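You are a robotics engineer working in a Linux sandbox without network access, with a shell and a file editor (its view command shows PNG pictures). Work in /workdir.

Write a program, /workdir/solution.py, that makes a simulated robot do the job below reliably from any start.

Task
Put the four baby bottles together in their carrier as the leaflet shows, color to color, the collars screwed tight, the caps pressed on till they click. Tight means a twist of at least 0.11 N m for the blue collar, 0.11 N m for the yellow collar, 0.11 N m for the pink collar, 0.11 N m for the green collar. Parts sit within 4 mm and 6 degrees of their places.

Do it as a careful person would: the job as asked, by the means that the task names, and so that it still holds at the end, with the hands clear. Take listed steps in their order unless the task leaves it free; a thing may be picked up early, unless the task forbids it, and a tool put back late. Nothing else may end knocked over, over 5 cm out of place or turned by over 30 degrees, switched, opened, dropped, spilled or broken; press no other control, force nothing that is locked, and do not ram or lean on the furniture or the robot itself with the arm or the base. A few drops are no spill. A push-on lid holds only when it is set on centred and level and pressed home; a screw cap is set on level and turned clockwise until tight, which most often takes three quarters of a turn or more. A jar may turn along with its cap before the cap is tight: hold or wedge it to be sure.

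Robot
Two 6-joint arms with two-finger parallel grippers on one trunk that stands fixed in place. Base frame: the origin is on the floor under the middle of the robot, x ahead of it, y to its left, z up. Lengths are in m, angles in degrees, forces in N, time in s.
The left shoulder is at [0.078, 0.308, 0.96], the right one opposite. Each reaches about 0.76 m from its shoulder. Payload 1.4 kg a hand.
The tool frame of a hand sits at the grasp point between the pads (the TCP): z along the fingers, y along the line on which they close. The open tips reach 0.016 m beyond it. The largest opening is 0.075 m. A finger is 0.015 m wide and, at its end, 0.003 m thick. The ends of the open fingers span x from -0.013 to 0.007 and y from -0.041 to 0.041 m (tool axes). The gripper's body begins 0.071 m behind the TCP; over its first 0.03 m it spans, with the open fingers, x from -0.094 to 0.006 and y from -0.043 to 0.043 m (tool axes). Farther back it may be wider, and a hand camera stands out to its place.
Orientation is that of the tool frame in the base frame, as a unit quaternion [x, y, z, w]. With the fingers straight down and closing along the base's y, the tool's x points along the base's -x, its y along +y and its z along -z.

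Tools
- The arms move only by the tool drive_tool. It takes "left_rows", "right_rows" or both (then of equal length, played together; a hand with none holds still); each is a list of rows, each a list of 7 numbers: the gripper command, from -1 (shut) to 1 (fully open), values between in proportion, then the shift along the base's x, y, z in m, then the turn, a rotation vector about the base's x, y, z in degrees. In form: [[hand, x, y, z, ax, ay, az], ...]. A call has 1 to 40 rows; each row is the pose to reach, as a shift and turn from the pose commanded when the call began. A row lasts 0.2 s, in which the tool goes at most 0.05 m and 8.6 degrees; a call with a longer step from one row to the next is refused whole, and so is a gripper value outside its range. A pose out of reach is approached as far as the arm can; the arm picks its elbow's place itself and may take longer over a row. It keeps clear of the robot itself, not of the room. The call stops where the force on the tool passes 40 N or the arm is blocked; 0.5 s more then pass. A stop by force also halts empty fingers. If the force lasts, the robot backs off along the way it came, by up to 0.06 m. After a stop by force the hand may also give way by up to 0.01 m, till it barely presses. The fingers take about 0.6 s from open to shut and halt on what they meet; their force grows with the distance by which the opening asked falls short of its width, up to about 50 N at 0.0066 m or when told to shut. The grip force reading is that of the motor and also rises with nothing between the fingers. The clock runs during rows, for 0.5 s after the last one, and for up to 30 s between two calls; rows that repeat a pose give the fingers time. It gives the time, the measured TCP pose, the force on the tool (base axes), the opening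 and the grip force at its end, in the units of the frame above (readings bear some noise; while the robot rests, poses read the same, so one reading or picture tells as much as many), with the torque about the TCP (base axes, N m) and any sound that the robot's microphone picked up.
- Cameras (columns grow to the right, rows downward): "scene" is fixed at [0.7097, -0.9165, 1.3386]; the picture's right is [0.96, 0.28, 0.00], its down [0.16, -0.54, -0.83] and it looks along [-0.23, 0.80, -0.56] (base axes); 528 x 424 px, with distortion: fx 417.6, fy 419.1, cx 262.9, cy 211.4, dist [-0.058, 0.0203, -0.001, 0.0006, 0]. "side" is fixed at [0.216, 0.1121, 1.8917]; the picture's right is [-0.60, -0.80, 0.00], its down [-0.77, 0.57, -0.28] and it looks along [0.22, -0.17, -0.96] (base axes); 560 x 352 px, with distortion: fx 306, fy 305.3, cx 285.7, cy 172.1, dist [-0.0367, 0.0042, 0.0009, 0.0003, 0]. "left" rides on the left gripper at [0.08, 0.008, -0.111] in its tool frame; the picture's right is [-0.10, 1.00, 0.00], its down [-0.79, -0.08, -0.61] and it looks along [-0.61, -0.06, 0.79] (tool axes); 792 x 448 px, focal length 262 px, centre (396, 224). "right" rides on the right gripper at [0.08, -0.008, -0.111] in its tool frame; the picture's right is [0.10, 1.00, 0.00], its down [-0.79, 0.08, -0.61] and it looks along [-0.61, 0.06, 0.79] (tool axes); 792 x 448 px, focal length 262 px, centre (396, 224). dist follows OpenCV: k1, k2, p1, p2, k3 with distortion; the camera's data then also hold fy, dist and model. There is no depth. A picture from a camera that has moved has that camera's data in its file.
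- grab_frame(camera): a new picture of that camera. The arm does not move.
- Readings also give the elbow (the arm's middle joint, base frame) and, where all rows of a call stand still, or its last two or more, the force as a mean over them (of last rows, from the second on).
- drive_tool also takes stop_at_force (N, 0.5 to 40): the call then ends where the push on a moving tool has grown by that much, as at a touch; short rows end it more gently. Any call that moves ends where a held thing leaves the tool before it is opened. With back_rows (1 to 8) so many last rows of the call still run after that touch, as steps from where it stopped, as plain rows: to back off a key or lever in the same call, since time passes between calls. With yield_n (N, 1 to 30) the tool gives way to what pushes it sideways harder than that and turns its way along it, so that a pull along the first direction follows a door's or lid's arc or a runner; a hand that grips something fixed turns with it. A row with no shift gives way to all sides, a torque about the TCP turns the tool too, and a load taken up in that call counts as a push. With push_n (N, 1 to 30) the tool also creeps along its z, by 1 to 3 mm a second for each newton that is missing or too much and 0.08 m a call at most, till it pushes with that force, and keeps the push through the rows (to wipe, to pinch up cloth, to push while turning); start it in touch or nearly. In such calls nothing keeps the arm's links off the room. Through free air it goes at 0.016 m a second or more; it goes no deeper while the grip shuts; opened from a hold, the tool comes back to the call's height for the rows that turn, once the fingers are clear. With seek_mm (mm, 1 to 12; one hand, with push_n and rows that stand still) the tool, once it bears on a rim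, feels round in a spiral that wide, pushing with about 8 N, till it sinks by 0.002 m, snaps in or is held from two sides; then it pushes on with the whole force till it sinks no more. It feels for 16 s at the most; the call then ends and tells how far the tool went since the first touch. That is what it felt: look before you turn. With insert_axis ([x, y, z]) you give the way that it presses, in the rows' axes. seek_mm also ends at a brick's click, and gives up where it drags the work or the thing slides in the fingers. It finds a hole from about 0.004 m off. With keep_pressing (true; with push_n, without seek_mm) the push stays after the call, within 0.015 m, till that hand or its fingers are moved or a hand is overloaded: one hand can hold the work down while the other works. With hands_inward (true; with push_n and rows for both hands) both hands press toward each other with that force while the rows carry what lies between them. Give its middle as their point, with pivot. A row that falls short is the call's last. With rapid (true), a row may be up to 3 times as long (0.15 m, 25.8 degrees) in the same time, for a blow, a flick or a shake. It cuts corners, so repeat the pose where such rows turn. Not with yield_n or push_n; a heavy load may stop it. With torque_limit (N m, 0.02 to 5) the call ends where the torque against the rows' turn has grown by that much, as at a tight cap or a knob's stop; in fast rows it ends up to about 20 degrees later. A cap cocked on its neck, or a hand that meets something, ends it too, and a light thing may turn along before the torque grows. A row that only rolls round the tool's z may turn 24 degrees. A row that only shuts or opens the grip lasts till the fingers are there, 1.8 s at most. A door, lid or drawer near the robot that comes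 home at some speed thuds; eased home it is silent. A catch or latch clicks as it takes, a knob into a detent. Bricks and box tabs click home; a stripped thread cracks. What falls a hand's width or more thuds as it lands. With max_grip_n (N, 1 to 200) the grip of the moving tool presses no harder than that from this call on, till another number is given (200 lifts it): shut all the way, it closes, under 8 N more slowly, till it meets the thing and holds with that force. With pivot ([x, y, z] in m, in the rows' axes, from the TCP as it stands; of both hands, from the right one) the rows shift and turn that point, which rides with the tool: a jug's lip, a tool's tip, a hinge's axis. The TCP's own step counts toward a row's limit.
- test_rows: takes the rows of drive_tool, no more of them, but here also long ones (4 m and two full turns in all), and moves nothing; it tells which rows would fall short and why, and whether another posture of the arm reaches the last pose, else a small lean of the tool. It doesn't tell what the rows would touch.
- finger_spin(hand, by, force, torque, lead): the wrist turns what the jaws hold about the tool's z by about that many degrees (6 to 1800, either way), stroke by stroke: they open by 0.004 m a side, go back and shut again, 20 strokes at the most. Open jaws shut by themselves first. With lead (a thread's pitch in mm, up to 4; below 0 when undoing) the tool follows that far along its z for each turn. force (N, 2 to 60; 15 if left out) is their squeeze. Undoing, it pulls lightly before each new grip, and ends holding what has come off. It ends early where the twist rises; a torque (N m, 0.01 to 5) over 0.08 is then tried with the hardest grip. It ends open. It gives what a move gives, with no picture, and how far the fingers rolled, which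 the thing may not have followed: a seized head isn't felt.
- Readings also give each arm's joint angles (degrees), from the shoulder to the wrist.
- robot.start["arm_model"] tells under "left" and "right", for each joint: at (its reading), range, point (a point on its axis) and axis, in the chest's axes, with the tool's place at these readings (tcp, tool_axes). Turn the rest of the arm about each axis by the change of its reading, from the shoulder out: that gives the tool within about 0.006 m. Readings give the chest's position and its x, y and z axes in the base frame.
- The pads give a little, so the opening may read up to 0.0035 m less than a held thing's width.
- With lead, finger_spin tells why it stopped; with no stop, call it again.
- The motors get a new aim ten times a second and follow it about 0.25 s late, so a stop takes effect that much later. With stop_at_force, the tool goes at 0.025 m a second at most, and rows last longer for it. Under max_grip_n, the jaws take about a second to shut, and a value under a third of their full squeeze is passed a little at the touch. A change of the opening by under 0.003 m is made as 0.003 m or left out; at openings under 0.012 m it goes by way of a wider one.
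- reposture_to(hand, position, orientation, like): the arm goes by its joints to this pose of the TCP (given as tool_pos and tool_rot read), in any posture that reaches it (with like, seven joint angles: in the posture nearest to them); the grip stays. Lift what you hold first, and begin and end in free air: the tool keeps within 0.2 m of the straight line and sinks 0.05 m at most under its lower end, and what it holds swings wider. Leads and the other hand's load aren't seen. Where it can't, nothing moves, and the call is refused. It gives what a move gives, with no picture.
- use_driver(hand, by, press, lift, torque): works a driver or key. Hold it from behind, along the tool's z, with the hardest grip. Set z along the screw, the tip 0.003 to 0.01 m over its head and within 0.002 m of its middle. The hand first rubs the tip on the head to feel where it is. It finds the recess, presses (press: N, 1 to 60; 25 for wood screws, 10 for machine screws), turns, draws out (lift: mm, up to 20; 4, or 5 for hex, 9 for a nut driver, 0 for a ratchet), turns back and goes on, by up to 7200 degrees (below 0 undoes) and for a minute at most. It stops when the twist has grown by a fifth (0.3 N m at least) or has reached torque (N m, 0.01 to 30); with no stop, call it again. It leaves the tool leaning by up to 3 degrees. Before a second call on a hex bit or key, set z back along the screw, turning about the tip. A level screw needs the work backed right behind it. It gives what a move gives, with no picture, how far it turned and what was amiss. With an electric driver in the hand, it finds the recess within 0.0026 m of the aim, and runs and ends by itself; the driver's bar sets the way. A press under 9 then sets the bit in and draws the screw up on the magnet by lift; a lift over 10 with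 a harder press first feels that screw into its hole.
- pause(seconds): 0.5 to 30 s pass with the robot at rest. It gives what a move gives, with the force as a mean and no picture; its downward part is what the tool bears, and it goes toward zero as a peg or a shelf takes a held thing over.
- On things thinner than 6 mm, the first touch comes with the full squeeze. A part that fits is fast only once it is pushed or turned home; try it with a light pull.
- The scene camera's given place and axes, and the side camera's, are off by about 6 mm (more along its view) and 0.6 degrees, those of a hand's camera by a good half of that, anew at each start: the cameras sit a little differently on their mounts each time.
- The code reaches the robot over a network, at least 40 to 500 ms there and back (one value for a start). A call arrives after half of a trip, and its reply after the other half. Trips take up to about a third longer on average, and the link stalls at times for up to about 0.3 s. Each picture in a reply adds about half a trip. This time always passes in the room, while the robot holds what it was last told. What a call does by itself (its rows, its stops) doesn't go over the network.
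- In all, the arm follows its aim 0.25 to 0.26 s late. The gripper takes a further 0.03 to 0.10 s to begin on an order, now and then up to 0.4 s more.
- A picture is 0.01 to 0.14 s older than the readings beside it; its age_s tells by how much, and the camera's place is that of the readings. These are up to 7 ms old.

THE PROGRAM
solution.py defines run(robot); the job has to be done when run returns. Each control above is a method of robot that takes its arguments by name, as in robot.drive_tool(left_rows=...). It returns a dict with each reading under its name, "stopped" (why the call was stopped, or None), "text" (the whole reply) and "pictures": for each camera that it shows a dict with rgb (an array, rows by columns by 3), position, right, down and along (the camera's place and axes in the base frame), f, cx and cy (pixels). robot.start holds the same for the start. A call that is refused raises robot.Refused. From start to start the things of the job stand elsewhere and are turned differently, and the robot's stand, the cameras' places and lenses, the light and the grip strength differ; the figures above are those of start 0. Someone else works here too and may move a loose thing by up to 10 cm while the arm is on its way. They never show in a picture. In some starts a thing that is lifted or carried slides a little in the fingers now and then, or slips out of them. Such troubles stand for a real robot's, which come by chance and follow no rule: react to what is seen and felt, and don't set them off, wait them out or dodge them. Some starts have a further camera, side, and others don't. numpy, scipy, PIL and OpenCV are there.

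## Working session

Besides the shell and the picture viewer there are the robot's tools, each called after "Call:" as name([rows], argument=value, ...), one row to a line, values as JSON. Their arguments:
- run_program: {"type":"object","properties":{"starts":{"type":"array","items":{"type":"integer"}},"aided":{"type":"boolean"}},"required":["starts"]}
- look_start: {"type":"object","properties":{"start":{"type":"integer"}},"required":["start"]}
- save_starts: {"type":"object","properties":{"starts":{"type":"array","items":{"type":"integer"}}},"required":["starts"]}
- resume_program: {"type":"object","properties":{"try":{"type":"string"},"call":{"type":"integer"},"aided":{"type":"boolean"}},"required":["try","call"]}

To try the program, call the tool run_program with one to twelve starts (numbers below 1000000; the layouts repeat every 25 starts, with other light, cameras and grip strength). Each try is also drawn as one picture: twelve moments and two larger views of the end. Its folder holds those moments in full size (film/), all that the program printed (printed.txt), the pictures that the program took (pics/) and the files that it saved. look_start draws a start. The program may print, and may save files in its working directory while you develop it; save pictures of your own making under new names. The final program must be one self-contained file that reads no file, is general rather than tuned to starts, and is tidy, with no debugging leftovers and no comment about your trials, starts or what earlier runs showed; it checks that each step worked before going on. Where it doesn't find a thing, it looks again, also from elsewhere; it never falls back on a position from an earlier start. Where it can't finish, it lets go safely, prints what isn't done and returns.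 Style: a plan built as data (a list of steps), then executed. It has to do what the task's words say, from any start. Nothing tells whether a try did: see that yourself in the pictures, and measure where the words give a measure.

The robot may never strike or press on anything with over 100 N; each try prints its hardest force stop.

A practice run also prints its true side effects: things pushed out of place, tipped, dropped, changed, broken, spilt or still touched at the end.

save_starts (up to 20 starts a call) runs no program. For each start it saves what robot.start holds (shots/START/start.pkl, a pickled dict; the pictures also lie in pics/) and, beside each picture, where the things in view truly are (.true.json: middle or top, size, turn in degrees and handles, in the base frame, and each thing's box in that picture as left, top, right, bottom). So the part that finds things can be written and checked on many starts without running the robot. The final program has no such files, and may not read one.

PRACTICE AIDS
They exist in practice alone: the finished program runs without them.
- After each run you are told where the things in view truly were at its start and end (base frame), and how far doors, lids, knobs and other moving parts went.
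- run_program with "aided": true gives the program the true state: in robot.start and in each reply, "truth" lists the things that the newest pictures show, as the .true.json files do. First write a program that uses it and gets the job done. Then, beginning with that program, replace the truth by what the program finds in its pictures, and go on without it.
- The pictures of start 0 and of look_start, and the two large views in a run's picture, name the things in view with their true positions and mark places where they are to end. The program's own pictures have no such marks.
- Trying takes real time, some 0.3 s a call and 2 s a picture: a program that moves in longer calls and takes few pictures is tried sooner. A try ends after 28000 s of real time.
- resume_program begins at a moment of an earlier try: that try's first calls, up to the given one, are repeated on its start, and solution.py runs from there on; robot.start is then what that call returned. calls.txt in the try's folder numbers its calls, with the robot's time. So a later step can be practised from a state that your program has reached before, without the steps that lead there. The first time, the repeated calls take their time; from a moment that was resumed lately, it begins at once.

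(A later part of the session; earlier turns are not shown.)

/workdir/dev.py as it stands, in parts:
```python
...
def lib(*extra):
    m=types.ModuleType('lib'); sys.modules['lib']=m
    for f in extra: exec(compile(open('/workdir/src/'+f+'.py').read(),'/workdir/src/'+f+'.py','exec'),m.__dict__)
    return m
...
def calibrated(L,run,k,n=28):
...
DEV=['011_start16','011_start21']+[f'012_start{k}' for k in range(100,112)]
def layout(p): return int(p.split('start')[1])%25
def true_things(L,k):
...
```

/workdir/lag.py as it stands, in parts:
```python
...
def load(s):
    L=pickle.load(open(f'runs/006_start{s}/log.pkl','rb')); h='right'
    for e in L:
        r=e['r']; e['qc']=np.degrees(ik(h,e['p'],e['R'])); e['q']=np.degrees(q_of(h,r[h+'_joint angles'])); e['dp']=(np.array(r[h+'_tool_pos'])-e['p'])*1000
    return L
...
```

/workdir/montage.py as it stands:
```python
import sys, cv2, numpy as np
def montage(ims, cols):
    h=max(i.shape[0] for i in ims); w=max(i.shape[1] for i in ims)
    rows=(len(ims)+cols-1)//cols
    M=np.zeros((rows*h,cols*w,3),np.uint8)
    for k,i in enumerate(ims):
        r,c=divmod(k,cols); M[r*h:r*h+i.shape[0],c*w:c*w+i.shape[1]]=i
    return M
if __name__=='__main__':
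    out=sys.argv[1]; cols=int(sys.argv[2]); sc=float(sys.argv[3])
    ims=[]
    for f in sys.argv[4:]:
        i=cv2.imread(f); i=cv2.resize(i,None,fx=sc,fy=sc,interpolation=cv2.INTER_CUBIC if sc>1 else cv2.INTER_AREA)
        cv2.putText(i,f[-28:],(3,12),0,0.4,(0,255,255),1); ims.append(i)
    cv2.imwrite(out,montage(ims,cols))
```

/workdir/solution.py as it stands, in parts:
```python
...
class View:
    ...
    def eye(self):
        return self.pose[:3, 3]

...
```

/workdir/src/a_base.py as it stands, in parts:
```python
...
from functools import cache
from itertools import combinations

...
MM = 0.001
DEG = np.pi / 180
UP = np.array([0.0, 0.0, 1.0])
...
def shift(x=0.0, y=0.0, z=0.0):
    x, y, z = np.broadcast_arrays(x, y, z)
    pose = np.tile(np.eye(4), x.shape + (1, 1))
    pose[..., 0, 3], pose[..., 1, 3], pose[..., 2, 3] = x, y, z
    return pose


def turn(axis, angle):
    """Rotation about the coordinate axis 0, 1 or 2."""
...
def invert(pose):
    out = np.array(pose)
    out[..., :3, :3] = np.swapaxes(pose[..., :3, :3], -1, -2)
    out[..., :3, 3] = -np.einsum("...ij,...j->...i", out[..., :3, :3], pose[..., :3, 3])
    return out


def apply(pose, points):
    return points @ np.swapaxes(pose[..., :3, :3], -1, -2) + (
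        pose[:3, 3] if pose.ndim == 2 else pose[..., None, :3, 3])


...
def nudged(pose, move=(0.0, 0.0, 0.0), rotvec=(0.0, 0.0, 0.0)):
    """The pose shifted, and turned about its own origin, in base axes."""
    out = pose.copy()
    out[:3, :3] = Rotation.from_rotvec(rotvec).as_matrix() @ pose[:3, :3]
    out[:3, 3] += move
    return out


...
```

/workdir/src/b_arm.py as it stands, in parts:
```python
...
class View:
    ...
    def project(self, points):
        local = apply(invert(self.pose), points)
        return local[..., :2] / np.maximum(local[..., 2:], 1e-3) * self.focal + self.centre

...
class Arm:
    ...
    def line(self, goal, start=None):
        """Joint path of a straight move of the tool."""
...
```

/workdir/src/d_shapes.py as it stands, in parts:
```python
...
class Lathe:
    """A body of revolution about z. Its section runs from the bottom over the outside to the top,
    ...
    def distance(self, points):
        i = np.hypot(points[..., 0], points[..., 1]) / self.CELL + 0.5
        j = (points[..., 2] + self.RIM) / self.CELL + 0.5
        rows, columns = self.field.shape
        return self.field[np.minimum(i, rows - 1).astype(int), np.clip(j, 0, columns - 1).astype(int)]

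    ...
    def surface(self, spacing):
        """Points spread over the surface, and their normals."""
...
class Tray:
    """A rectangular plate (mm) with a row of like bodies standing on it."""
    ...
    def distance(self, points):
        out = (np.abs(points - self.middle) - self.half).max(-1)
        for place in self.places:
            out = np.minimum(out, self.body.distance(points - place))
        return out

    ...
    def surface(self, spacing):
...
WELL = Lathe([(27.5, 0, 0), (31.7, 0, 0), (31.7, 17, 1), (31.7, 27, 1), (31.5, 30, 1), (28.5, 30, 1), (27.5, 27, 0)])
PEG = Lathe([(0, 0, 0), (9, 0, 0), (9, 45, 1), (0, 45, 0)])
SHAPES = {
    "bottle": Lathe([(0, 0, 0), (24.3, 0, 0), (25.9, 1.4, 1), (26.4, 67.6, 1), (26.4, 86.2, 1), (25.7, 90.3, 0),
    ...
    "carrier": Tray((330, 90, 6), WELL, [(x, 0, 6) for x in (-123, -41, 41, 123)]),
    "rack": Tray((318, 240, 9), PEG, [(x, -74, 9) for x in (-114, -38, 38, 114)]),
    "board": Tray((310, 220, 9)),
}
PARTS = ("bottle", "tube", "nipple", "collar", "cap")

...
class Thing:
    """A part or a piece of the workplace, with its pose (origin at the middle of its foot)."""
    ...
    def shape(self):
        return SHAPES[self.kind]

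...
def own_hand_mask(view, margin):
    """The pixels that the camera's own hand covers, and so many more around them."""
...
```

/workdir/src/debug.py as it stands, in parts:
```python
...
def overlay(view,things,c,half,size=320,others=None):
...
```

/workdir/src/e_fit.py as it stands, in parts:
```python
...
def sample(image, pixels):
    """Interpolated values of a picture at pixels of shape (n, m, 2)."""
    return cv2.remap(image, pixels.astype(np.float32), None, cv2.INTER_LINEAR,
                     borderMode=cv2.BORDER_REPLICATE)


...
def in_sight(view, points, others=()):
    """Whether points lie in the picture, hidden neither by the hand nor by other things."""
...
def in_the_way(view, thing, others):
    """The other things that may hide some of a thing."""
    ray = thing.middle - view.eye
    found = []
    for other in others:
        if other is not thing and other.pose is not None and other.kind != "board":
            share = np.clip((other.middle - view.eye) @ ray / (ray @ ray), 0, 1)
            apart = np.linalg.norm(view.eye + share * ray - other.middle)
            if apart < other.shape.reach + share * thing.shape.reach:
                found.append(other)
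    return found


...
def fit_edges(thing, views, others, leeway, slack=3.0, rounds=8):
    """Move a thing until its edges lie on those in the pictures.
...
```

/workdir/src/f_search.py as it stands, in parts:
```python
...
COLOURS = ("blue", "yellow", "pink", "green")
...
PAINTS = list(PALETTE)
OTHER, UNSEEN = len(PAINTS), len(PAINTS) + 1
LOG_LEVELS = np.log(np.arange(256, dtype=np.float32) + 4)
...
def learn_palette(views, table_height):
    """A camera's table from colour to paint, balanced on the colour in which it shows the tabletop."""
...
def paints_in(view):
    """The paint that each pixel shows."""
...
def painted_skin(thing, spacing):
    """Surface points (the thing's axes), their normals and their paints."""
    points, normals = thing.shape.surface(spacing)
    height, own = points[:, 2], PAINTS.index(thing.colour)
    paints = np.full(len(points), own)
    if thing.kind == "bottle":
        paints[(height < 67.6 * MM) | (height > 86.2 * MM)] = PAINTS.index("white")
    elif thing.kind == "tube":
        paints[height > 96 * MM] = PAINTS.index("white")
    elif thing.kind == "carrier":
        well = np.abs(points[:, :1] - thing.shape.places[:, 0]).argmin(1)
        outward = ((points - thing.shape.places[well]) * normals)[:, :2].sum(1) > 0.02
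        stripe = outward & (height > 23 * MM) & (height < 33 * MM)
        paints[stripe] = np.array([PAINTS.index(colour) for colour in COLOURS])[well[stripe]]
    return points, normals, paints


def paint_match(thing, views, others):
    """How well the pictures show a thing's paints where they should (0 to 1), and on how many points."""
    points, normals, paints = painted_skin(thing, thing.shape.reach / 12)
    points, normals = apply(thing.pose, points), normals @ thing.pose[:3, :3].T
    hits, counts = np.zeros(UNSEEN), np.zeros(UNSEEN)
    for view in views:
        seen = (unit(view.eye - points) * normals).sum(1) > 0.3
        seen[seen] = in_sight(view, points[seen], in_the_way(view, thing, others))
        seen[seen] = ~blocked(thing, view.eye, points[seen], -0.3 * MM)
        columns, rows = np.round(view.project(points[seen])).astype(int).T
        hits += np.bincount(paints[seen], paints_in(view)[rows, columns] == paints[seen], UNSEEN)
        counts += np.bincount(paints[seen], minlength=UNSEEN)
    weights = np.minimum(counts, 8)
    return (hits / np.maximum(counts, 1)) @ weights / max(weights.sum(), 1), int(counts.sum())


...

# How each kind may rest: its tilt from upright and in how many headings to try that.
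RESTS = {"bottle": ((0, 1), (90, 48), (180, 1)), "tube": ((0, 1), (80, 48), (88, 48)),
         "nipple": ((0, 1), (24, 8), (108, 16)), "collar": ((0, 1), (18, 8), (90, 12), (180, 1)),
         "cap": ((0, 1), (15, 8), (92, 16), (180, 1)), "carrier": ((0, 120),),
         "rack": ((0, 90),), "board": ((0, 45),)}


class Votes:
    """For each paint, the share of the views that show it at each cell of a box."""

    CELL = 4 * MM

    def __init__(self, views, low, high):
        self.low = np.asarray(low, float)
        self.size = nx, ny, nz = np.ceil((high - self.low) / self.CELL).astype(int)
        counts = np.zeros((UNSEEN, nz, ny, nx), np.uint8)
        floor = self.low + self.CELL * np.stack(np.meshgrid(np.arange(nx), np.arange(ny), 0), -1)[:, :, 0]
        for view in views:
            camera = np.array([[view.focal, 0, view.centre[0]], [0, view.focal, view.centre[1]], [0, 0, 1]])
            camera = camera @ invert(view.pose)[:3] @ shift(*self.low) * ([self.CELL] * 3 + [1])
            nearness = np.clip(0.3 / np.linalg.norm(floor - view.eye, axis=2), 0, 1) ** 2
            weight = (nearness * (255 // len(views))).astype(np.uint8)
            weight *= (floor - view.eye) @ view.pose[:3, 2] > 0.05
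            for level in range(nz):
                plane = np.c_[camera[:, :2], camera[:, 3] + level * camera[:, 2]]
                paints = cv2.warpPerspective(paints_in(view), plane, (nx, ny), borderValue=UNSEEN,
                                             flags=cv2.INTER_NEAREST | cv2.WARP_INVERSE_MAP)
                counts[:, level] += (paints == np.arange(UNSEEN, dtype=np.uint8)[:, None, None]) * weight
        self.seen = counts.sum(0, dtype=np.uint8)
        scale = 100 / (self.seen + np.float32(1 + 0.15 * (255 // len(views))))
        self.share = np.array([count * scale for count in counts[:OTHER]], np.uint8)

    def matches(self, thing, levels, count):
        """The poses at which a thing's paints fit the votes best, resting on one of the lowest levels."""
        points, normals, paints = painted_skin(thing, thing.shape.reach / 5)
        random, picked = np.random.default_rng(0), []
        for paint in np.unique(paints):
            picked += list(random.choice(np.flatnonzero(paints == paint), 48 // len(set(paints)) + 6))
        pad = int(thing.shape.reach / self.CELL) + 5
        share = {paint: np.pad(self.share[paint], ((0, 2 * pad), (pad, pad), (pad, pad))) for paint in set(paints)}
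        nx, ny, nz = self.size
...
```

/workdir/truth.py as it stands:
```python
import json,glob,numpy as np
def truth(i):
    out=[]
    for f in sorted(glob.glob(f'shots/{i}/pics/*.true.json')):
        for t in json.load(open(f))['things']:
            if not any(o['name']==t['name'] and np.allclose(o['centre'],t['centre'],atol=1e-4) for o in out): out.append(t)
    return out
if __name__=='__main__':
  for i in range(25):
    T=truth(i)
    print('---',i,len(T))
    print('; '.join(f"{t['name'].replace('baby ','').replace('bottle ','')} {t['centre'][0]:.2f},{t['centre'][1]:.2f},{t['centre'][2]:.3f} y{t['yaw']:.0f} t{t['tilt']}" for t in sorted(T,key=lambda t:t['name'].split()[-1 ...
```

```bash
cd /workdir && python - <<'EOF'
s=open('src/f_search.py').read()
a=s.index('# How each kind may rest')
s=s[:a]+'''# How each kind may rest: its tilt from upright and in how many headings to try that.
RESTS = {"bottle": ((0, 1), (90, 48), (180, 1)), "tube": ((0, 1), (80, 48), (88, 48)),
         "nipple": ((0, 1), (24, 8), (108, 16)), "collar": ((0, 1), (18, 8), (90, 12), (180, 1)),
         "cap": ((0, 1), (15, 8), (92, 16), (180, 1)), "carrier": ((0, 120),),
         "rack": ((0, 90),), "board": ((0, 90),)}


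class Votes:
    """For each paint, the share of the views that show it at each cell of a box, past the known things."""

    CELL = 4 * MM

    def __init__(self, views, low, high, known=()):
        self.views, self.low = views, np.asarray(low, float)
        nx, ny, nz = np.ceil((high - self.low) / self.CELL).astype(int)
        counts = np.zeros((UNSEEN, nz, ny, nx), np.uint8)
        self.floor = self.low + self.CELL * np.stack(np.meshgrid(np.arange(nx), np.arange(ny), 0), -1)[:, :, 0]
        for view in views:
            picture = paints_in(view).copy()
            for thing in known:
                points = apply(thing.pose, thing.shape.surface(6 * MM)[0])
                if thing.kind in PARTS and ((points - view.eye) @ view.pose[:3, 2]).min() > 0.02:
                    cv2.fillConvexPoly(picture, cv2.convexHull(view.project(points).astype(np.int32)), UNSEEN)
            camera = np.array([[view.focal, 0, view.centre[0]], [0, view.focal, view.centre[1]], [0, 0, 1]])
            camera = camera @ invert(view.pose)[:3] @ shift(*self.low) * ([self.CELL] * 3 + [1])
            nearness = np.clip(0.3 / np.linalg.norm(self.floor - view.eye, axis=2), 0, 1) ** 2
            weight = (nearness * (255 // len(views))).astype(np.uint8)
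            weight *= (self.floor - view.eye) @ view.pose[:3, 2] > 0.05
            for level in range(nz):
                plane = np.c_[camera[:, :2], camera[:, 3] + level * camera[:, 2]]
                paints = cv2.warpPerspective(picture, plane, (nx, ny), borderValue=UNSEEN,
                                             flags=cv2.INTER_NEAREST | cv2.WARP_INVERSE_MAP)
                counts[:, level] += (paints == np.arange(UNSEEN, dtype=np.uint8)[:, None, None]) * weight
        scale = 100 / (counts.sum(0, dtype=np.uint8) + np.float32(1 + 0.3 * (255 // len(views))))
        counts[WOOD] += counts[BEIGE]
        self.share = np.array([count * scale for count in counts[:OTHER]], np.uint8)

    def matches(self, thing, tilt, headings, levels, allowed):
        """Poses at which a thing's paints fit the votes, best first; it rests on one of the lowest levels."""
        points, normals, paints = painted_skin(thing, min(thing.shape.reach / 5, 0.015))
        rest = turn(1, tilt * DEG) @ shift(*-thing.shape.middle)
        rest[2, 3] -= apply(rest, points)[:, 2].min() if thing.kind in PARTS else rest[2, 3]
        outside = points + 9 * MM * normals
        beside = (np.abs(normals @ rest[2, :3]) < 0.7) & (thing.shape.distance(outside) > 6 * MM)
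        random, probes = np.random.default_rng(0), []
        for paint in set(paints):
            own, count = paints == paint, 40 // len(set(paints)) + 8
            probes += [(3, paint, random.choice(points[own], count))]
            probes += [(-2, paint, random.choice(outside[own & beside], count))] * bool((own & beside).any())
        pad = int(thing.shape.reach / self.CELL) + 5
        maps = [weight * np.pad(self.share[paint], ((0, 2 * pad), (pad, pad), (pad, pad))).astype(np.int16)
                for weight, paint, _ in probes]
        ny, nx = allowed.shape
        best, which = np.full((levels, ny, nx), -30000, np.int16), np.zeros((levels, ny, nx), np.uint8)
        poses = turn(2, np.arange(headings) * 2 * np.pi / headings) @ rest
        for k, pose in enumerate(poses):
            score = np.zeros_like(best)
            for votes, (_, _, probe) in zip(maps, probes):
                for x, y, z in np.maximum(np.round(apply(pose, probe) / self.CELL).astype(int) + [pad, pad, 0], 0):
                    score += votes[z:z + levels, y:y + ny, x:x + nx]
            which[score > best] = k
            best = np.maximum(best, score)
        best[:, ~allowed] = 0
        while best.max() > 0:
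            z, y, x = np.unravel_index(best.argmax(), best.shape)
            yield shift(*self.floor[y, x] + z * self.CELL * UP) @ poses[which[z, y, x]]
            best[:, max(y - 3, 0):y + 4, max(x - 3, 0):x + 4] = 0


def best_views(thing, views, others, count):
    """The views that show a thing best."""
    points = apply(thing.pose, thing.shape.surface(thing.shape.reach / 2)[0])
    views = sorted(views, key=lambda view: np.linalg.norm(view.eye - thing.middle))[:2 * count + 4]
    worth = [in_sight(view, points, in_the_way(view, thing, others)).mean() ** 2
             / np.linalg.norm(view.eye - thing.middle) for view in views]
    return [views[k] for k in np.argsort(worth)[::-1][:count] if worth[k] > 0]


def overlaps(thing, others):
    """Whether a thing would reach into one of the others."""
    points = apply(thing.pose, thing.shape.surface(thing.shape.reach / 4)[0])
    return any((other.shape.distance(apply(invert(other.pose), points)) < -1.5 * MM).mean() > 0.06
               or np.linalg.norm(other.middle - thing.middle) < 0.02 * (other.kind in PARTS)
               for other in others if other is not thing and other.pose is not None)


def judged(thing, pose, views, others, leeway, slack):
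    """A pose after fitting it to the edges, and how well edges and paints bear it out."""
    trial = Thing(thing.kind, thing.colour, pose)
    others = [other for other in others if other is not thing]
    fit = fit_edges(trial, views, others, leeway, slack, 9)
    trial.pose = fit.pose
    paint = paint_match(trial, views, others)[0]
    worth = fit.support * fit.edges / (fit.edges + 25) * (0.3 + 0.7 * paint if thing.kind == "nipple" else paint)
    return worth, fit.pose


def polished(thing, pose, views, others):
    """The best of several fits that set out near a pose."""
    flat = thing.kind not in PARTS
    leeway = [5 * MM] * 2 + [1 * MM if flat else 5 * MM] + [0.2 * DEG if flat else 10 * DEG] * 2 + [10 * DEG]
    random, middle = np.random.default_rng(0), shift(*thing.shape.middle)
    views = best_views(Thing(thing.kind, thing.colour, pose), views, [o for o in others if o is not thing], 9)
    best = judged(thing, pose, views, others, leeway, 4)
    for k in range(8 if best[0] < 0.55 else 3):
        spin = random.normal(0, 4 * MM / thing.shape.reach, 3) * ([0, 0, 1] if flat else 1)
        if k == 0 and best[1][2, 2] > 0.8:
            spin = np.cross(best[1][:3, 2], UP)
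        start = nudged(best[1] @ middle, random.normal(0, 2 * MM, 3) * [k > 0, k > 0, not flat], spin) @ invert(middle)
        best = max(best, judged(thing, start, views, others, leeway, 3), key=lambda found: found[0])
    return best


def search(things, votes, others, levels, allowed):
    """Give things that look alike the likeliest poses; returns how well each is borne out."""
    thing, found = things[0], []
    flat = thing.kind not in PARTS
    leeway = [5 * MM] * 2 + [1 * MM if flat else 5 * MM] + [0.2 * DEG if flat else 8 * DEG] * 2 + [8 * DEG]
    for tilt, headings in RESTS[thing.kind]:
        poses = (pose for pose in votes.matches(thing, tilt, headings, 1 if flat else levels, allowed)
                 if not overlaps(Thing(thing.kind, thing.colour, pose), others))
        for pose in islice(poses, 1 + len(things) * (3 if thing.kind == "nipple" and tilt < 90 else 1) + flat):
            views = best_views(Thing(thing.kind, thing.colour, pose), votes.views, others, 5)
            found.append(judged(thing, pose, views, others, leeway, 4))
    found.sort(key=lambda candidate: -candidate[0])
    others, worths = list(others), []
    for thing in things:
        found = [c for c in found if not overlaps(Thing(thing.kind, thing.colour, c[1]), others)]
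        rivals = [c for c in found[:2] if c[0] > 0.7 * found[0][0] and found[0][0] < 0.4] or found[:1]
        worth, thing.pose = max((polished(thing, pose, votes.views, others) for _, pose in rivals),
                                key=lambda candidate: candidate[0], default=(0.0, None))
        others += [thing] * (thing.pose is not None)
        worths.append(worth)
    return worths
'''
s=s.replace('OTHER, UNSEEN = len(PAINTS), len(PAINTS) + 1','TABLE, WHITE, WOOD, BEIGE = range(4)\nOTHER, UNSEEN = len(PAINTS), len(PAINTS) + 1').replace('PAINTS.index("white")','WHITE')
s=s.replace('''        hits += np.bincount(paints[seen], paints_in(view)[rows, columns] == paints[seen], UNSEEN)
''','''        shown, due = paints_in(view)[rows, columns], paints[seen]
        hits += np.bincount(due, (shown == due) | (shown == BEIGE) & (due == WOOD), UNSEEN)
''')
open('src/f_search.py','w').write(s)
s=open('src/a_base.py').read().replace('import combinations','import combinations, islice'); open('src/a_base.py','w').write(s)
s=open('src/e_fit.py').read().replace('other.kind != "board"','other.kind != "board"'); open('src/e_fit.py','w').write(s)
EOF
cat > t18.py <<'EOF'
from dev import *
L=lib('a_base','b_arm','debug','c_calib','d_shapes','e_fit','f_search'); from lib import *
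from montage import montage
from truth import truth
for p in sys.argv[1:]:
    p=DEV[int(p)]; t0=time.time()
    A,V,X=calibrated(L,p,layout(p)); V=V[:28]; T=truth(layout(p))
    for a in A: a.palette=learn_palette([v for v in V if v.arm is a],.74)
    box=(.12,-.66,.74),np.array([.86,.86,.876]); K=[]; s=''
    for stage in ([[('carrier','white')]]+[[(k,c)] for k in('bottle','cap') for c in COLOURS],[[('rack','wood')],[('board','wood')]]+[[('collar',c)] for c in COLOURS]+[[('tube','teal')]*4],[[('nipple','beige')]*4]):
        W=Votes(V,*box,K)
        if not K:
            bare=cv2.morphologyEx(np.uint8(W.share[TABLE,0]>55),cv2.MORPH_OPEN,np.ones((4,4))); hull=cv2.boxPoints(cv2.minAreaRect(cv2.findNonZero(bare)))
            allowed=cv2.fillConvexPoly(np.zeros_like(bare),cv2.convexHull(cv2.findNonZero(bare)),1); allowed=cv2.dilate(allowed,np.ones((11,11)))>0
        for g in stage:
            G=[Thing(*x) for x in g]; w=search(G,W,K,3,allowed); K+=[t for t in G if t.pose is not None]
            for th,x in zip(G,w):
                if th.pose is None: s+=f' {th} NONE'; continue
                c=[y for y in T if th.kind in y['name'].split()[-1] and (th.colour not in COLOURS or th.colour in y['name'])]
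                s+=f' {th.kind[:3]}{x*100:.0f}'
                if c:
                    y=min(c,key=lambda y:np.linalg.norm(th.middle-y['centre'])); d=(th.middle-y['centre'])[:2 if th.kind=='carrier' else 3]; dt=th.tilt/DEG-y['tilt']
                    if np.linalg.norm(d)>.003 or abs(dt)>4: s+=f'(!{np.round(d*1e3)} t{th.tilt/DEG:.0f}/{y["tilt"]})'
    print(p[-3:],f'{time.time()-t0:.0f}s',s,flush=True); pickle.dump([(t.kind,t.colour,t.pose) for t in K],open(f'runs/{p}/things.pkl','wb'))
EOF
export OMP_NUM_THREADS=1; python t18.py 0 1 2 3 4 5 6 > tmp/o1 2>&1 & python t18.py 7 8 9 10 11 12 13 > tmp/o2 2>&1; wait; cat tmp/o1 tmp/o2
```

```text
t16 31s  car51 bot58(![-2.  1. -2.] t90/90) bot56 bot54 bot50 cap73 cap74 cap67 cap68 rac55 boa45 col58 col64 col72 col58 tub59 tub54 tub57 tub14(![192. -21.  45.] t17/82) nip64 nip60 nip55 nip54
t21 30s  car54 bot65 bot60 bot66(![-0.  2. -5.] t90/90) bot61 cap74 cap76 cap74 cap72 rac29 boa45 col62 col67 col69 col60 tub53(![-1. -0. -4.] t87/87) tub47(![-1.  2. -4.] t82/82) tub60 tub55(![-1. -0. -3.] t87/87) nip68 nip63 nip62 nip58
100 39s  car51 bot51 bot18(![32. -3. -7.] t79/90) bot60(![-2.  1. -3.] t90/90) bot51 cap74(![-2.  1. -2.] t0/0) cap69 cap70 cap70 rac41 boa40 col55 col64 col70 col49 tub52 tub50 tub44 tub42 nip75(![-2.  1. -2.] t0/0) nip62 nip58 nip25(![-281.  391.  -13.] t89/0)
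101 31s  car50 bot51 bot49 bot48 bot44 cap68 cap83 cap74 cap71 rac17 boa41 col55 col63 col70 col53 tub58 tub50 tub12(![ 325. -304.   47.] t14/82) tub11(![ 332. -213.   48.] t9/82) nip62 nip61 nip60 nip57
102 31s  car54 bot56 bot62 bot59 bot49 cap56 cap79 cap72 cap70 rac34 boa36 col55 col63 col70 col69 tub43 tub41 tub59 tub12(![ 435. -161.   34.] t8/82) nip70 nip65 nip59 nip58
103 28s  car56 bot57 bot58 bot21(![ 252. -309.   -7.] t17/0) bot50 cap76 cap83 cap71 cap77 rac61 boa45 col60 col67 col74 col54 tub57 tub63 tub54 tub54 nip74 nip71 nip66 nip67
104 37s  car52 bot55 bot56 bot58 bot61 cap48 cap75 cap66 cap69 rac32 boa40 col54 col55 col70 col53 tub53 tub51 tub49 tub45 nip69 nip50 nip59 nip23(![-233.  -44.  -11.] t18/0)
105 32s  car58 bot55 bot54 bot53 bot56 cap82 cap84 cap71 cap75 rac14 boa42 col65 col61 col64 col49 tub55 tub42 tub15(![ -2. -11.   1.] t91/82) tub10(![ 254. -502.   -2.] t99/82) nip60 nip62 nip71 nip60
106 32s  car32 bot36 bot36 bot38 bot46 cap76 cap71 cap75 cap74 rac56 boa49 col50 col56 col57 col56 tub47 tub49 tub47 tub39 nip48 nip55 nip55 nip60
107 30s  car57 bot57 bot51 bot55 bot56 cap54(![-3.  1. -1.] t1/0) cap72 cap65 cap77 rac35 boa43 col59 col65(![-3.  1.  1.] t16/17) col74 col62 tub48 tub56 tub32(![15.  9.  1.] t83/82) tub13(![110.  72.  50.] t7/82) nip64 nip61 nip55 nip50
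108 34s  car50 bot25(![155.  98.  -1.] t0/0) bot62 bot32(![-158.  -96.   -0.] t0/0) bot60 cap73 cap70 cap68 cap71 rac34 boa55 col60 col60 col74 col55 tub60 tub44 tub39 tub10(![ 397. -186.   44.] t17/82) nip58 nip59 nip55 nip51
109 33s  car54 bot60 bot59 bot45 bot48 cap74 cap78 cap68 cap73 rac36 boa46 col57 col63 col73 col54 tub53 tub42 tub44 tub38 nip65 nip61 nip61 nip55
110 35s  car51 bot50 bot55 bot43 bot48 cap78 cap79 cap75 cap79 rac35 boa46 col62 col65 col72 col56 tub50 tub54 tub40 tub12(![ 225. -158.   68.] t10/82) nip75 nip67 nip65 nip61
111 37s  car54 bot45 bot54 bot54 bot54 cap74 cap78 cap74 cap78 rac11 boa42 col62 col70 col71 col58 tub60 tub45 tub12(![ 243. -227.   35.] t25/79) tub11(![ 233. -150.   33.] t6/79) nip78 nip65 nip67 nip68
```

```bash
cd /workdir && cat >> dev.py <<'EOF'
def top(L,V,T,z,lo,hi,s,step=10,grid=True):
    import cv2
    a,b=np.meshgrid(np.arange(lo[0],hi[0],1/s),np.arange(lo[1],hi[1],1/s)); P=L.apply(T,np.stack([a,b,0*a+z],-1).reshape(-1,3)/1000); acc=0;W=1e-9
    for v in V:
        u=v.project(P).reshape(a.shape+(2,)); m=L.sample(1-L.own_hand_mask(v,4),u)*(u>2).all(-1)*(u<[789,445]).all(-1); d=np.linalg.norm(P-v.eye,axis=1)
        w=np.float32(m*(((v.eye[2]-P[:,2])/d)**2/d**4).reshape(a.shape))[...,None]; acc=acc+w*L.sample(v.rgb,u); W=W+w
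    im=(acc/W)[...,::-1].astype(np.uint8).copy(); o=im.copy()
    if not grid: return im
    for x in range(-800,900,step):
        cv2.line(o,(int((x-lo[0])*s),0),(int((x-lo[0])*s),9999),(0,255,255),1); cv2.line(o,(0,int((x-lo[1])*s)),(9999,int((x-lo[1])*s)),(0,255,255),1)
    im=cv2.addWeighted(im,.85,o,.15,0)
    for x in range(-800,900,step*2):
        cv2.putText(im,str(x),(int((x-lo[0])*s),10),0,.35,(0,0,255),1); cv2.putText(im,str(x),(0,int((x-lo[1])*s)),0,.35,(0,0,255),1)
    return im
def things(L,p): return [L.Thing(*x) for x in pickle.load(open(f'runs/{p}/things.pkl','rb'))]
EOF
cat > t19.py <<'EOF'
from dev import *
L=lib('a_base','b_arm','debug','c_calib','d_shapes','e_fit','f_search'); from lib import *
from montage import montage
ims=[]
for i in (5,3,7,13):
    p=DEV[i]; A,V,X=calibrated(L,p,layout(p)); V=V[:28]; K=things(L,p)
    for k,z in (('rack',9),('rack',54),('board',9)):
        t=[t for t in K if t.kind==k][0]; print(p,k,t.pose[:3,3],np.arctan2(t.pose[1,0],t.pose[0,0])/DEG); ims.append(top(L,V,t.pose,z,(-200,-140),(200,140),1.25,20))
cv2.imwrite('tmp/a.png',montage(ims,3))
EOF
OMP_NUM_THREADS=1 python t19.py
```

```text
012_start103 rack [0.51 0.36 0.74] -0.009199851361163879
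012_start103 rack [0.51 0.36 0.74] -0.009199851361163879
012_start103 board [0.51 0.38 0.74] -0.08832678791431048
012_start101 rack [0.45 0.23 0.74] -90.85011612901741
012_start101 rack [0.45 0.23 0.74] -90.85011612901741
012_start101 board [0.41 0.27 0.74] -0.22923868551605597
012_start105 rack [0.33 0.49 0.74] 87.55993894016628
012_start105 rack [0.33 0.49 0.74] 87.55993894016628
012_start105 board [ 0.37 -0.16  0.74] -1.7028130559525763
012_start111 rack [ 0.46 -0.54  0.74] 179.18658248323172
012_start111 rack [ 0.46 -0.54  0.74] 179.18658248323172
012_start111 board [0.48 0.2  0.74] 177.6834335095125
```

View /workdir/tmp/a.png

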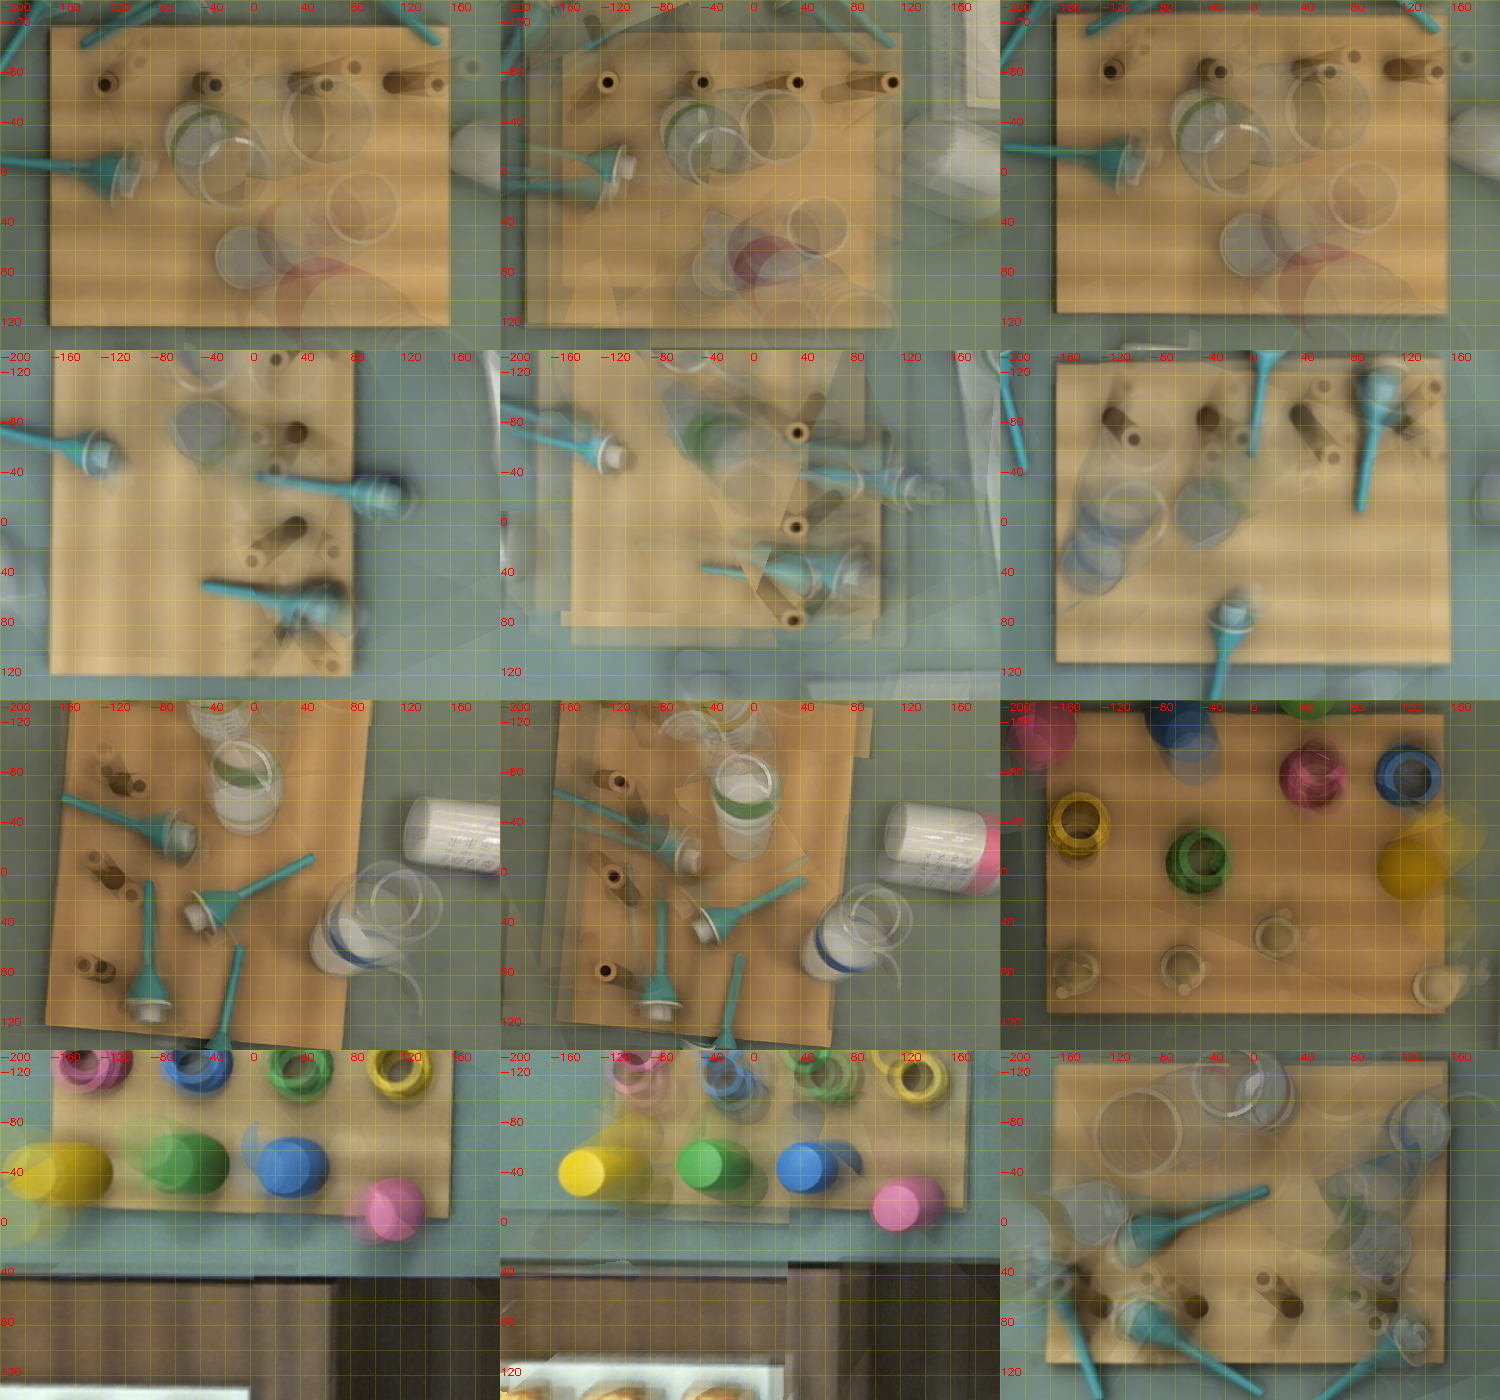

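```bash
cd /workdir && python - <<'EOF'
s=open('src/d_shapes.py').read()
s=s.replace('''    "rack": Tray((318, 240, 9), PEG, [(x, -74, 9) for x in (-114, -38, 38, 114)]),
    "board": Tray((310, 220, 9)),
''','''    "board": Tray((320, 240, 9)),
    "peg": Lathe([(0, 0, 0), (9, 0, 0), (9, 45, 1), (4.5, 45, 1), (4.5, 2, 0), (0, 2, 0)]),
''').replace('''PEG = Lathe([(0, 0, 0), (9, 0, 0), (9, 45, 1), (0, 45, 0)])
''','').replace('PARTS = (','PEG_PLACES = shift(np.array([-113, -38, 38, 113]) * MM, -74 * MM, 9 * MM)\nPARTS = (')
open('src/d_shapes.py','w').write(s)
s=open('src/f_search.py').read()
s=s.replace('''"carrier": ((0, 120),),
         "rack": ((0, 90),), "board": ((0, 90),)}''','''"carrier": ((0, 120),), "board": ((0, 120),)}''')
s=s.replace('''        random, probes = np.random.default_rng(0), []
''','''        if thing.kind == "board":
            points, outside, paints = (points - 7 * MM * normals)[beside], outside[beside], paints[beside]
            beside = beside[beside]
        random, probes = np.random.default_rng(0), []
''')
s=s.replace("count = paints == paint, 40 // len(set(paints)) + 8","count = paints == paint, (40 if thing.kind in PARTS else 80) // len(set(paints)) + 8")
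s+='''

def pegs_on(boards, views, others):
    """The row of pegs, on whichever side of a board the pictures show it."""
    def worth(pegs):
        return sum(fit_edges(peg, best_views(peg, views, others, 4), others, [1.5 * MM] * 3 + [DEG] * 3, 2, 3).support
                   for peg in pegs)

    return max(([Thing("peg", "wood", pose) for pose in board.pose @ turn(2, angle) @ PEG_PLACES]
                for board in boards for angle in (0, np.pi)), key=worth)
'''
open('src/f_search.py','w').write(s)
s=open('t18.py').read()
s=s.replace("[[('rack','wood')],[('board','wood')]]","[[('board','wood')]*2]")
s=s.replace("            for th,x in zip(G,w):","            if G[0].kind=='board': K+=pegs_on(G,V,K); s+=' '+str([(np.round(t.pose[:2,3],2),round(np.arctan2(t.pose[1,0],t.pose[0,0])/DEG%180)) for t in G]).replace('array','')+str(np.round(K[-1].pose[:2,3],2))\n            for th,x in zip(G,w):").replace("s+=f' {th.kind[:3]}{x*100:.0f}'","s+=f' {th.kind[:3]}{x*100:.0f}'*(x<.45)").replace('>.003 or','>.004 or')
open('t18.py','w').write(s)
EOF
export OMP_NUM_THREADS=1; python t18.py 0 1 2 3 4 5 6 > tmp/o1 2>&1 & python t18.py 7 8 9 10 11 12 13 > tmp/o2 2>&1; wait; cat tmp/o1 tmp/o2
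```

```text
Traceback (most recent call last):
  File "/workdir/t18.py", line 21, in <module>
    s+=f' {th.kind[:3]}{x*100:.0f}'*(x<.45)
       ~~~~~~~~~~~~~~~~~~~~~~~~~~~~^^~~~~~~
TypeError: can't multiply sequence by non-int of type 'numpy.bool'
Traceback (most recent call last):
  File "/workdir/t18.py", line 21, in <module>
    s+=f' {th.kind[:3]}{x*100:.0f}'*(x<.45)
       ~~~~~~~~~~~~~~~~~~~~~~~~~~~~^^~~~~~~
TypeError: can't multiply sequence by non-int of type 'numpy.bool'
```

```bash
cd /workdir && sed -i 's/\*(x<.45)/*int(x<.45)/' t18.py; export OMP_NUM_THREADS=1; python t18.py 0 1 2 3 4 5 6 > tmp/o1 2>&1 & python t18.py 7 8 9 10 11 12 13 > tmp/o2 2>&1; wait; cat tmp/o1 tmp/o2
```

```text
t16 28s  [(([0.41, 0.32]), 0), (([0.41, 0.32]), 0)][0.53 0.24]
t21 26s (![-0.  2. -5.] t90/90) [(([0.46, 0.37]), 180), (([0.46, 0.37]), 180)][0.58 0.29](![-1.  2. -4.] t82/82)
100 33s  bot18(![32. -3. -7.] t79/90) [(([0.51, 0.27]), 180), (([0.51, 0.27]), 180)][0.63 0.19]
101 29s  bot44 [(([0.42, 0.26]), 180), (([0.42, 0.26]), 180)][0.53 0.19]
102 25s  [(([0.35, 0.37]), 177), (([0.35, 0.37]), 177)][0.46 0.28]
103 27s  bot21(![ 252. -309.   -7.] t17/0) [(([0.51, 0.37]), 180), (([0.51, 0.37]), 180)][0.63 0.29]
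104 31s  [(([ 0.41, -0.37]), 180), (([ 0.41, -0.37]), 180)][ 0.3  -0.29] tub45
105 25s  [(([0.36, 0.45]), 3), (([0.36, 0.45]), 3)][0.48 0.39]
106 32s  car32 bot36 bot36 bot38 [(([0.5 , 0.27]), 1), (([0.5 , 0.27]), 1)][0.61 0.19] tub40
107 27s  [(([ 0.41, -0.41]), 180), (([ 0.41, -0.41]), 180)][ 0.3  -0.34] tub32(![15.  9.  1.] t83/82) nip17(![-190.  950.   -9.] t32/0)
108 29s  bot25(![155.  98.  -1.] t0/0) bot32(![-158.  -96.   -0.] t0/0) [(([0.4 , 0.44]), 2), (([0.4 , 0.44]), 2)][0.52 0.37] tub40 tub40
109 29s  [(([0.41, 0.42]), 180), (([0.41, 0.42]), 180)][0.53 0.35] tub45 tub44 tub13(![ 230. -216.   54.] t20/82)
110 29s  bot43 [(([0.47, 0.41]), 179), (([0.47, 0.41]), 179)][0.58 0.33] tub43 tub40
111 31s  [(([ 0.47, -0.41]), 1), (([ 0.47, -0.41]), 1)][ 0.35 -0.34] tub12(![ 243. -227.   35.] t25/79) nip43(![ -0. -12.  -6.] t44/0) nip38(![-5.  5.  5.] t18/0)
```

```bash
cd /workdir && python - <<'EOF'
s=open('src/f_search.py').read()
s=s.replace('''            best[:, max(y - 3, 0):y + 4, max(x - 3, 0):x + 4] = 0
''','''            best[:, max(y - apart, 0):y + apart + 1, max(x - apart, 0):x + apart + 1] = 0
''').replace('''        best[:, ~allowed] = 0
''','''        best[:, ~allowed], apart = 0, 30 if thing.kind == "board" else 4
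''')
s=s.replace("< 0.02 * (other.kind in PARTS)","< 0.02 * (other.kind in PARTS) + 0.2 * (other.kind == thing.kind == \"board\")")
s=s.replace('''    return (hits / np.maximum(counts, 1)) @ weights / max(weights.sum(), 1), int(counts.sum())''','''    shares = np.log(hits / np.maximum(counts, 1) + 0.01)
    return float(np.exp(shares @ weights / weights.sum())) if weights.any() else 0.0, int(counts.sum())''')
a=s.index('# How each kind may rest'); b=s.index('class Votes')
s=s[:a]+'''# How each kind may rest: its tilt from upright, in how many headings to try that, and at how many places.
RESTS = {"bottle": ((0, 1, 6), (90, 48, 3), (180, 1, 1)), "tube": ((0, 1, 3), (80, 48, 8), (88, 48, 8)),
         "nipple": ((0, 1, 14), (24, 8, 12), (108, 16, 4)), "collar": ((0, 1, 2), (18, 8, 2), (90, 12, 1), (180, 1, 1)),
         "cap": ((0, 1, 2), (15, 8, 1), (92, 16, 1), (180, 1, 1)), "carrier": ((0, 120, 3),), "board": ((0, 120, 4),)}


'''+s[b:]
s=s.replace("for tilt, headings in RESTS","for tilt, headings, places in RESTS").replace('''1 + len(things) * (3 if thing.kind == "nipple" and tilt < 90 else 1) + flat)''','places)')
open('src/f_search.py','w').write(s)
EOF
export OMP_NUM_THREADS=1; python t18.py 0 1 2 3 4 5 6 > tmp/o1 2>&1 & python t18.py 7 8 9 10 11 12 13 > tmp/o2 2>&1; wait; cat tmp/o1 tmp/o2
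```

```text
t16 27s  [(([0.41, 0.32]), 0), (([ 0.43, -0.31]), 1)][0.53 0.24]
t21 25s (![-0.  2. -5.] t90/90) [(([0.46, 0.37]), 180), (([ 0.45, -0.28]), 4)][0.58 0.29](![-1.  2. -4.] t82/82)
100 29s  bot17(![32. -3. -7.] t79/90) [(([0.51, 0.27]), 180), (([ 0.51, -0.37]), 2)][0.63 0.19]
101 28s  bot43 [(([ 0.41, -0.34]), 178), (([0.42, 0.26]), 180)][0.53 0.19]
102 24s  [(([0.35, 0.37]), 177), (([ 0.36, -0.26]), 180)][0.46 0.28]
103 27s  bot16(![ 252. -309.   -7.] t17/0) [(([0.51, 0.37]), 180), (([ 0.51, -0.26]), 0)][0.63 0.29]
104 30s  [(([ 0.41, -0.37]), 180), (([0.42, 0.26]), 180)][0.53 0.19]
105 24s  [(([0.36, 0.45]), 3), (([ 0.37, -0.17]), 178)][0.48 0.39]
106 32s  car31 bot37 bot36 bot37 [(([0.5 , 0.27]), 1), (([ 0.51, -0.36]), 0)][0.61 0.19] tub38 nip18(![130. 427.  -3.] t25/21)
107 25s  [(([ 0.41, -0.41]), 180), (([0.41, 0.22]), 180)][0.53 0.14] tub32(![13.  7.  2.] t82/82) nip28(![-7. -0.  1.] t15/0)
108 25s  [(([0.4 , 0.44]), 2), (([ 0.41, -0.22]), 180)][0.52 0.37] tub41 tub38
109 27s  [(([0.41, 0.42]), 180), (([ 0.41, -0.22]), 180)][0.53 0.35] tub39 tub2(![ 106. -373.   59.] t10/82)
110 30s  bot9(![ 403. -441.   -1.] t9/0) bot43 [(([ 0.46, -0.21]), 180), (([0.47, 0.41]), 179)][0.58 0.33] tub43 tub38
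111 30s  [(([ 0.47, -0.41]), 1), (([0.49, 0.21]), 178)][0.6  0.13] tub4(![-31.  61.  44.] t5/79)(![ 2. -2. -2.] t11/0)
```

```bash
cd /workdir && cat > t20.py <<'EOF'
from dev import *
L=lib('a_base','b_arm','debug','c_calib','d_shapes','e_fit','f_search'); from lib import *
from montage import montage
ims=[]
for p in sys.argv[1:]:
    p=DEV[int(p)]; A,V,X=calibrated(L,p,layout(p)); V=V[:28]; K=things(L,p)
    for a in A: a.palette=learn_palette([v for v in V if v.arm is a],.74)
    for t in true_things(L,layout(p)):
        if t.kind=='carrier' or min(np.linalg.norm(t.middle-k.middle) for k in K if k.kind==t.kind)<.006: continue
        O=[k for k in K if np.linalg.norm(t.middle-k.middle)>.035]
        vs=best_views(t,V,O,5); print(p,t,t.t['centre'],t.t['tilt'],[V.index(v) if 0 else [i for i,w in enumerate(V) if w is v][0] for v in vs], polished(t,t.pose,V,O)[0] if t.t['tilt']<30 else '')
        ims+=[overlay(v,[],t.middle,.09,220) for v in vs]+[np.zeros((220,220,3),np.uint8)]*(5-len(vs))
cv2.imwrite('tmp/a.png',montage(ims,5))
EOF
OMP_NUM_THREADS=1 python t20.py 2 5 8 9 11 12 13
```

```text
012_start100 yellow bottle [0.758, 0.158, 0.767] 90 [20, 9, 23, 22, 8] 
012_start103 pink bottle [0.511, 0.43, 0.808] 0 [7, 13, 12, 11, 0] 0.5646842520526861
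012_start106 beige nipple [0.539, -0.306, 0.77] 0 [25, 23, 27, 24, 16] 0.5524869741734872
012_start107 beige nipple [0.314, -0.374, 0.77] 0 [25, 14, 15, 17, 16] 0.5066410556145667
012_start107 teal tube [0.582, 0.085, 0.752] 82 [9, 20, 8, 22, 10] 
012_start109 teal tube [0.376, 0.347, 0.806] 0 [11, 2, 1, 0, 3] 0.5273759942367398
012_start110 blue bottle [0.324, 0.493, 0.808] 0 [0, 1, 11, 2] 0.5100728747436362
012_start111 teal tube [0.615, 0.111, 0.758] 79 [9, 23, 7, 5, 20] 
```

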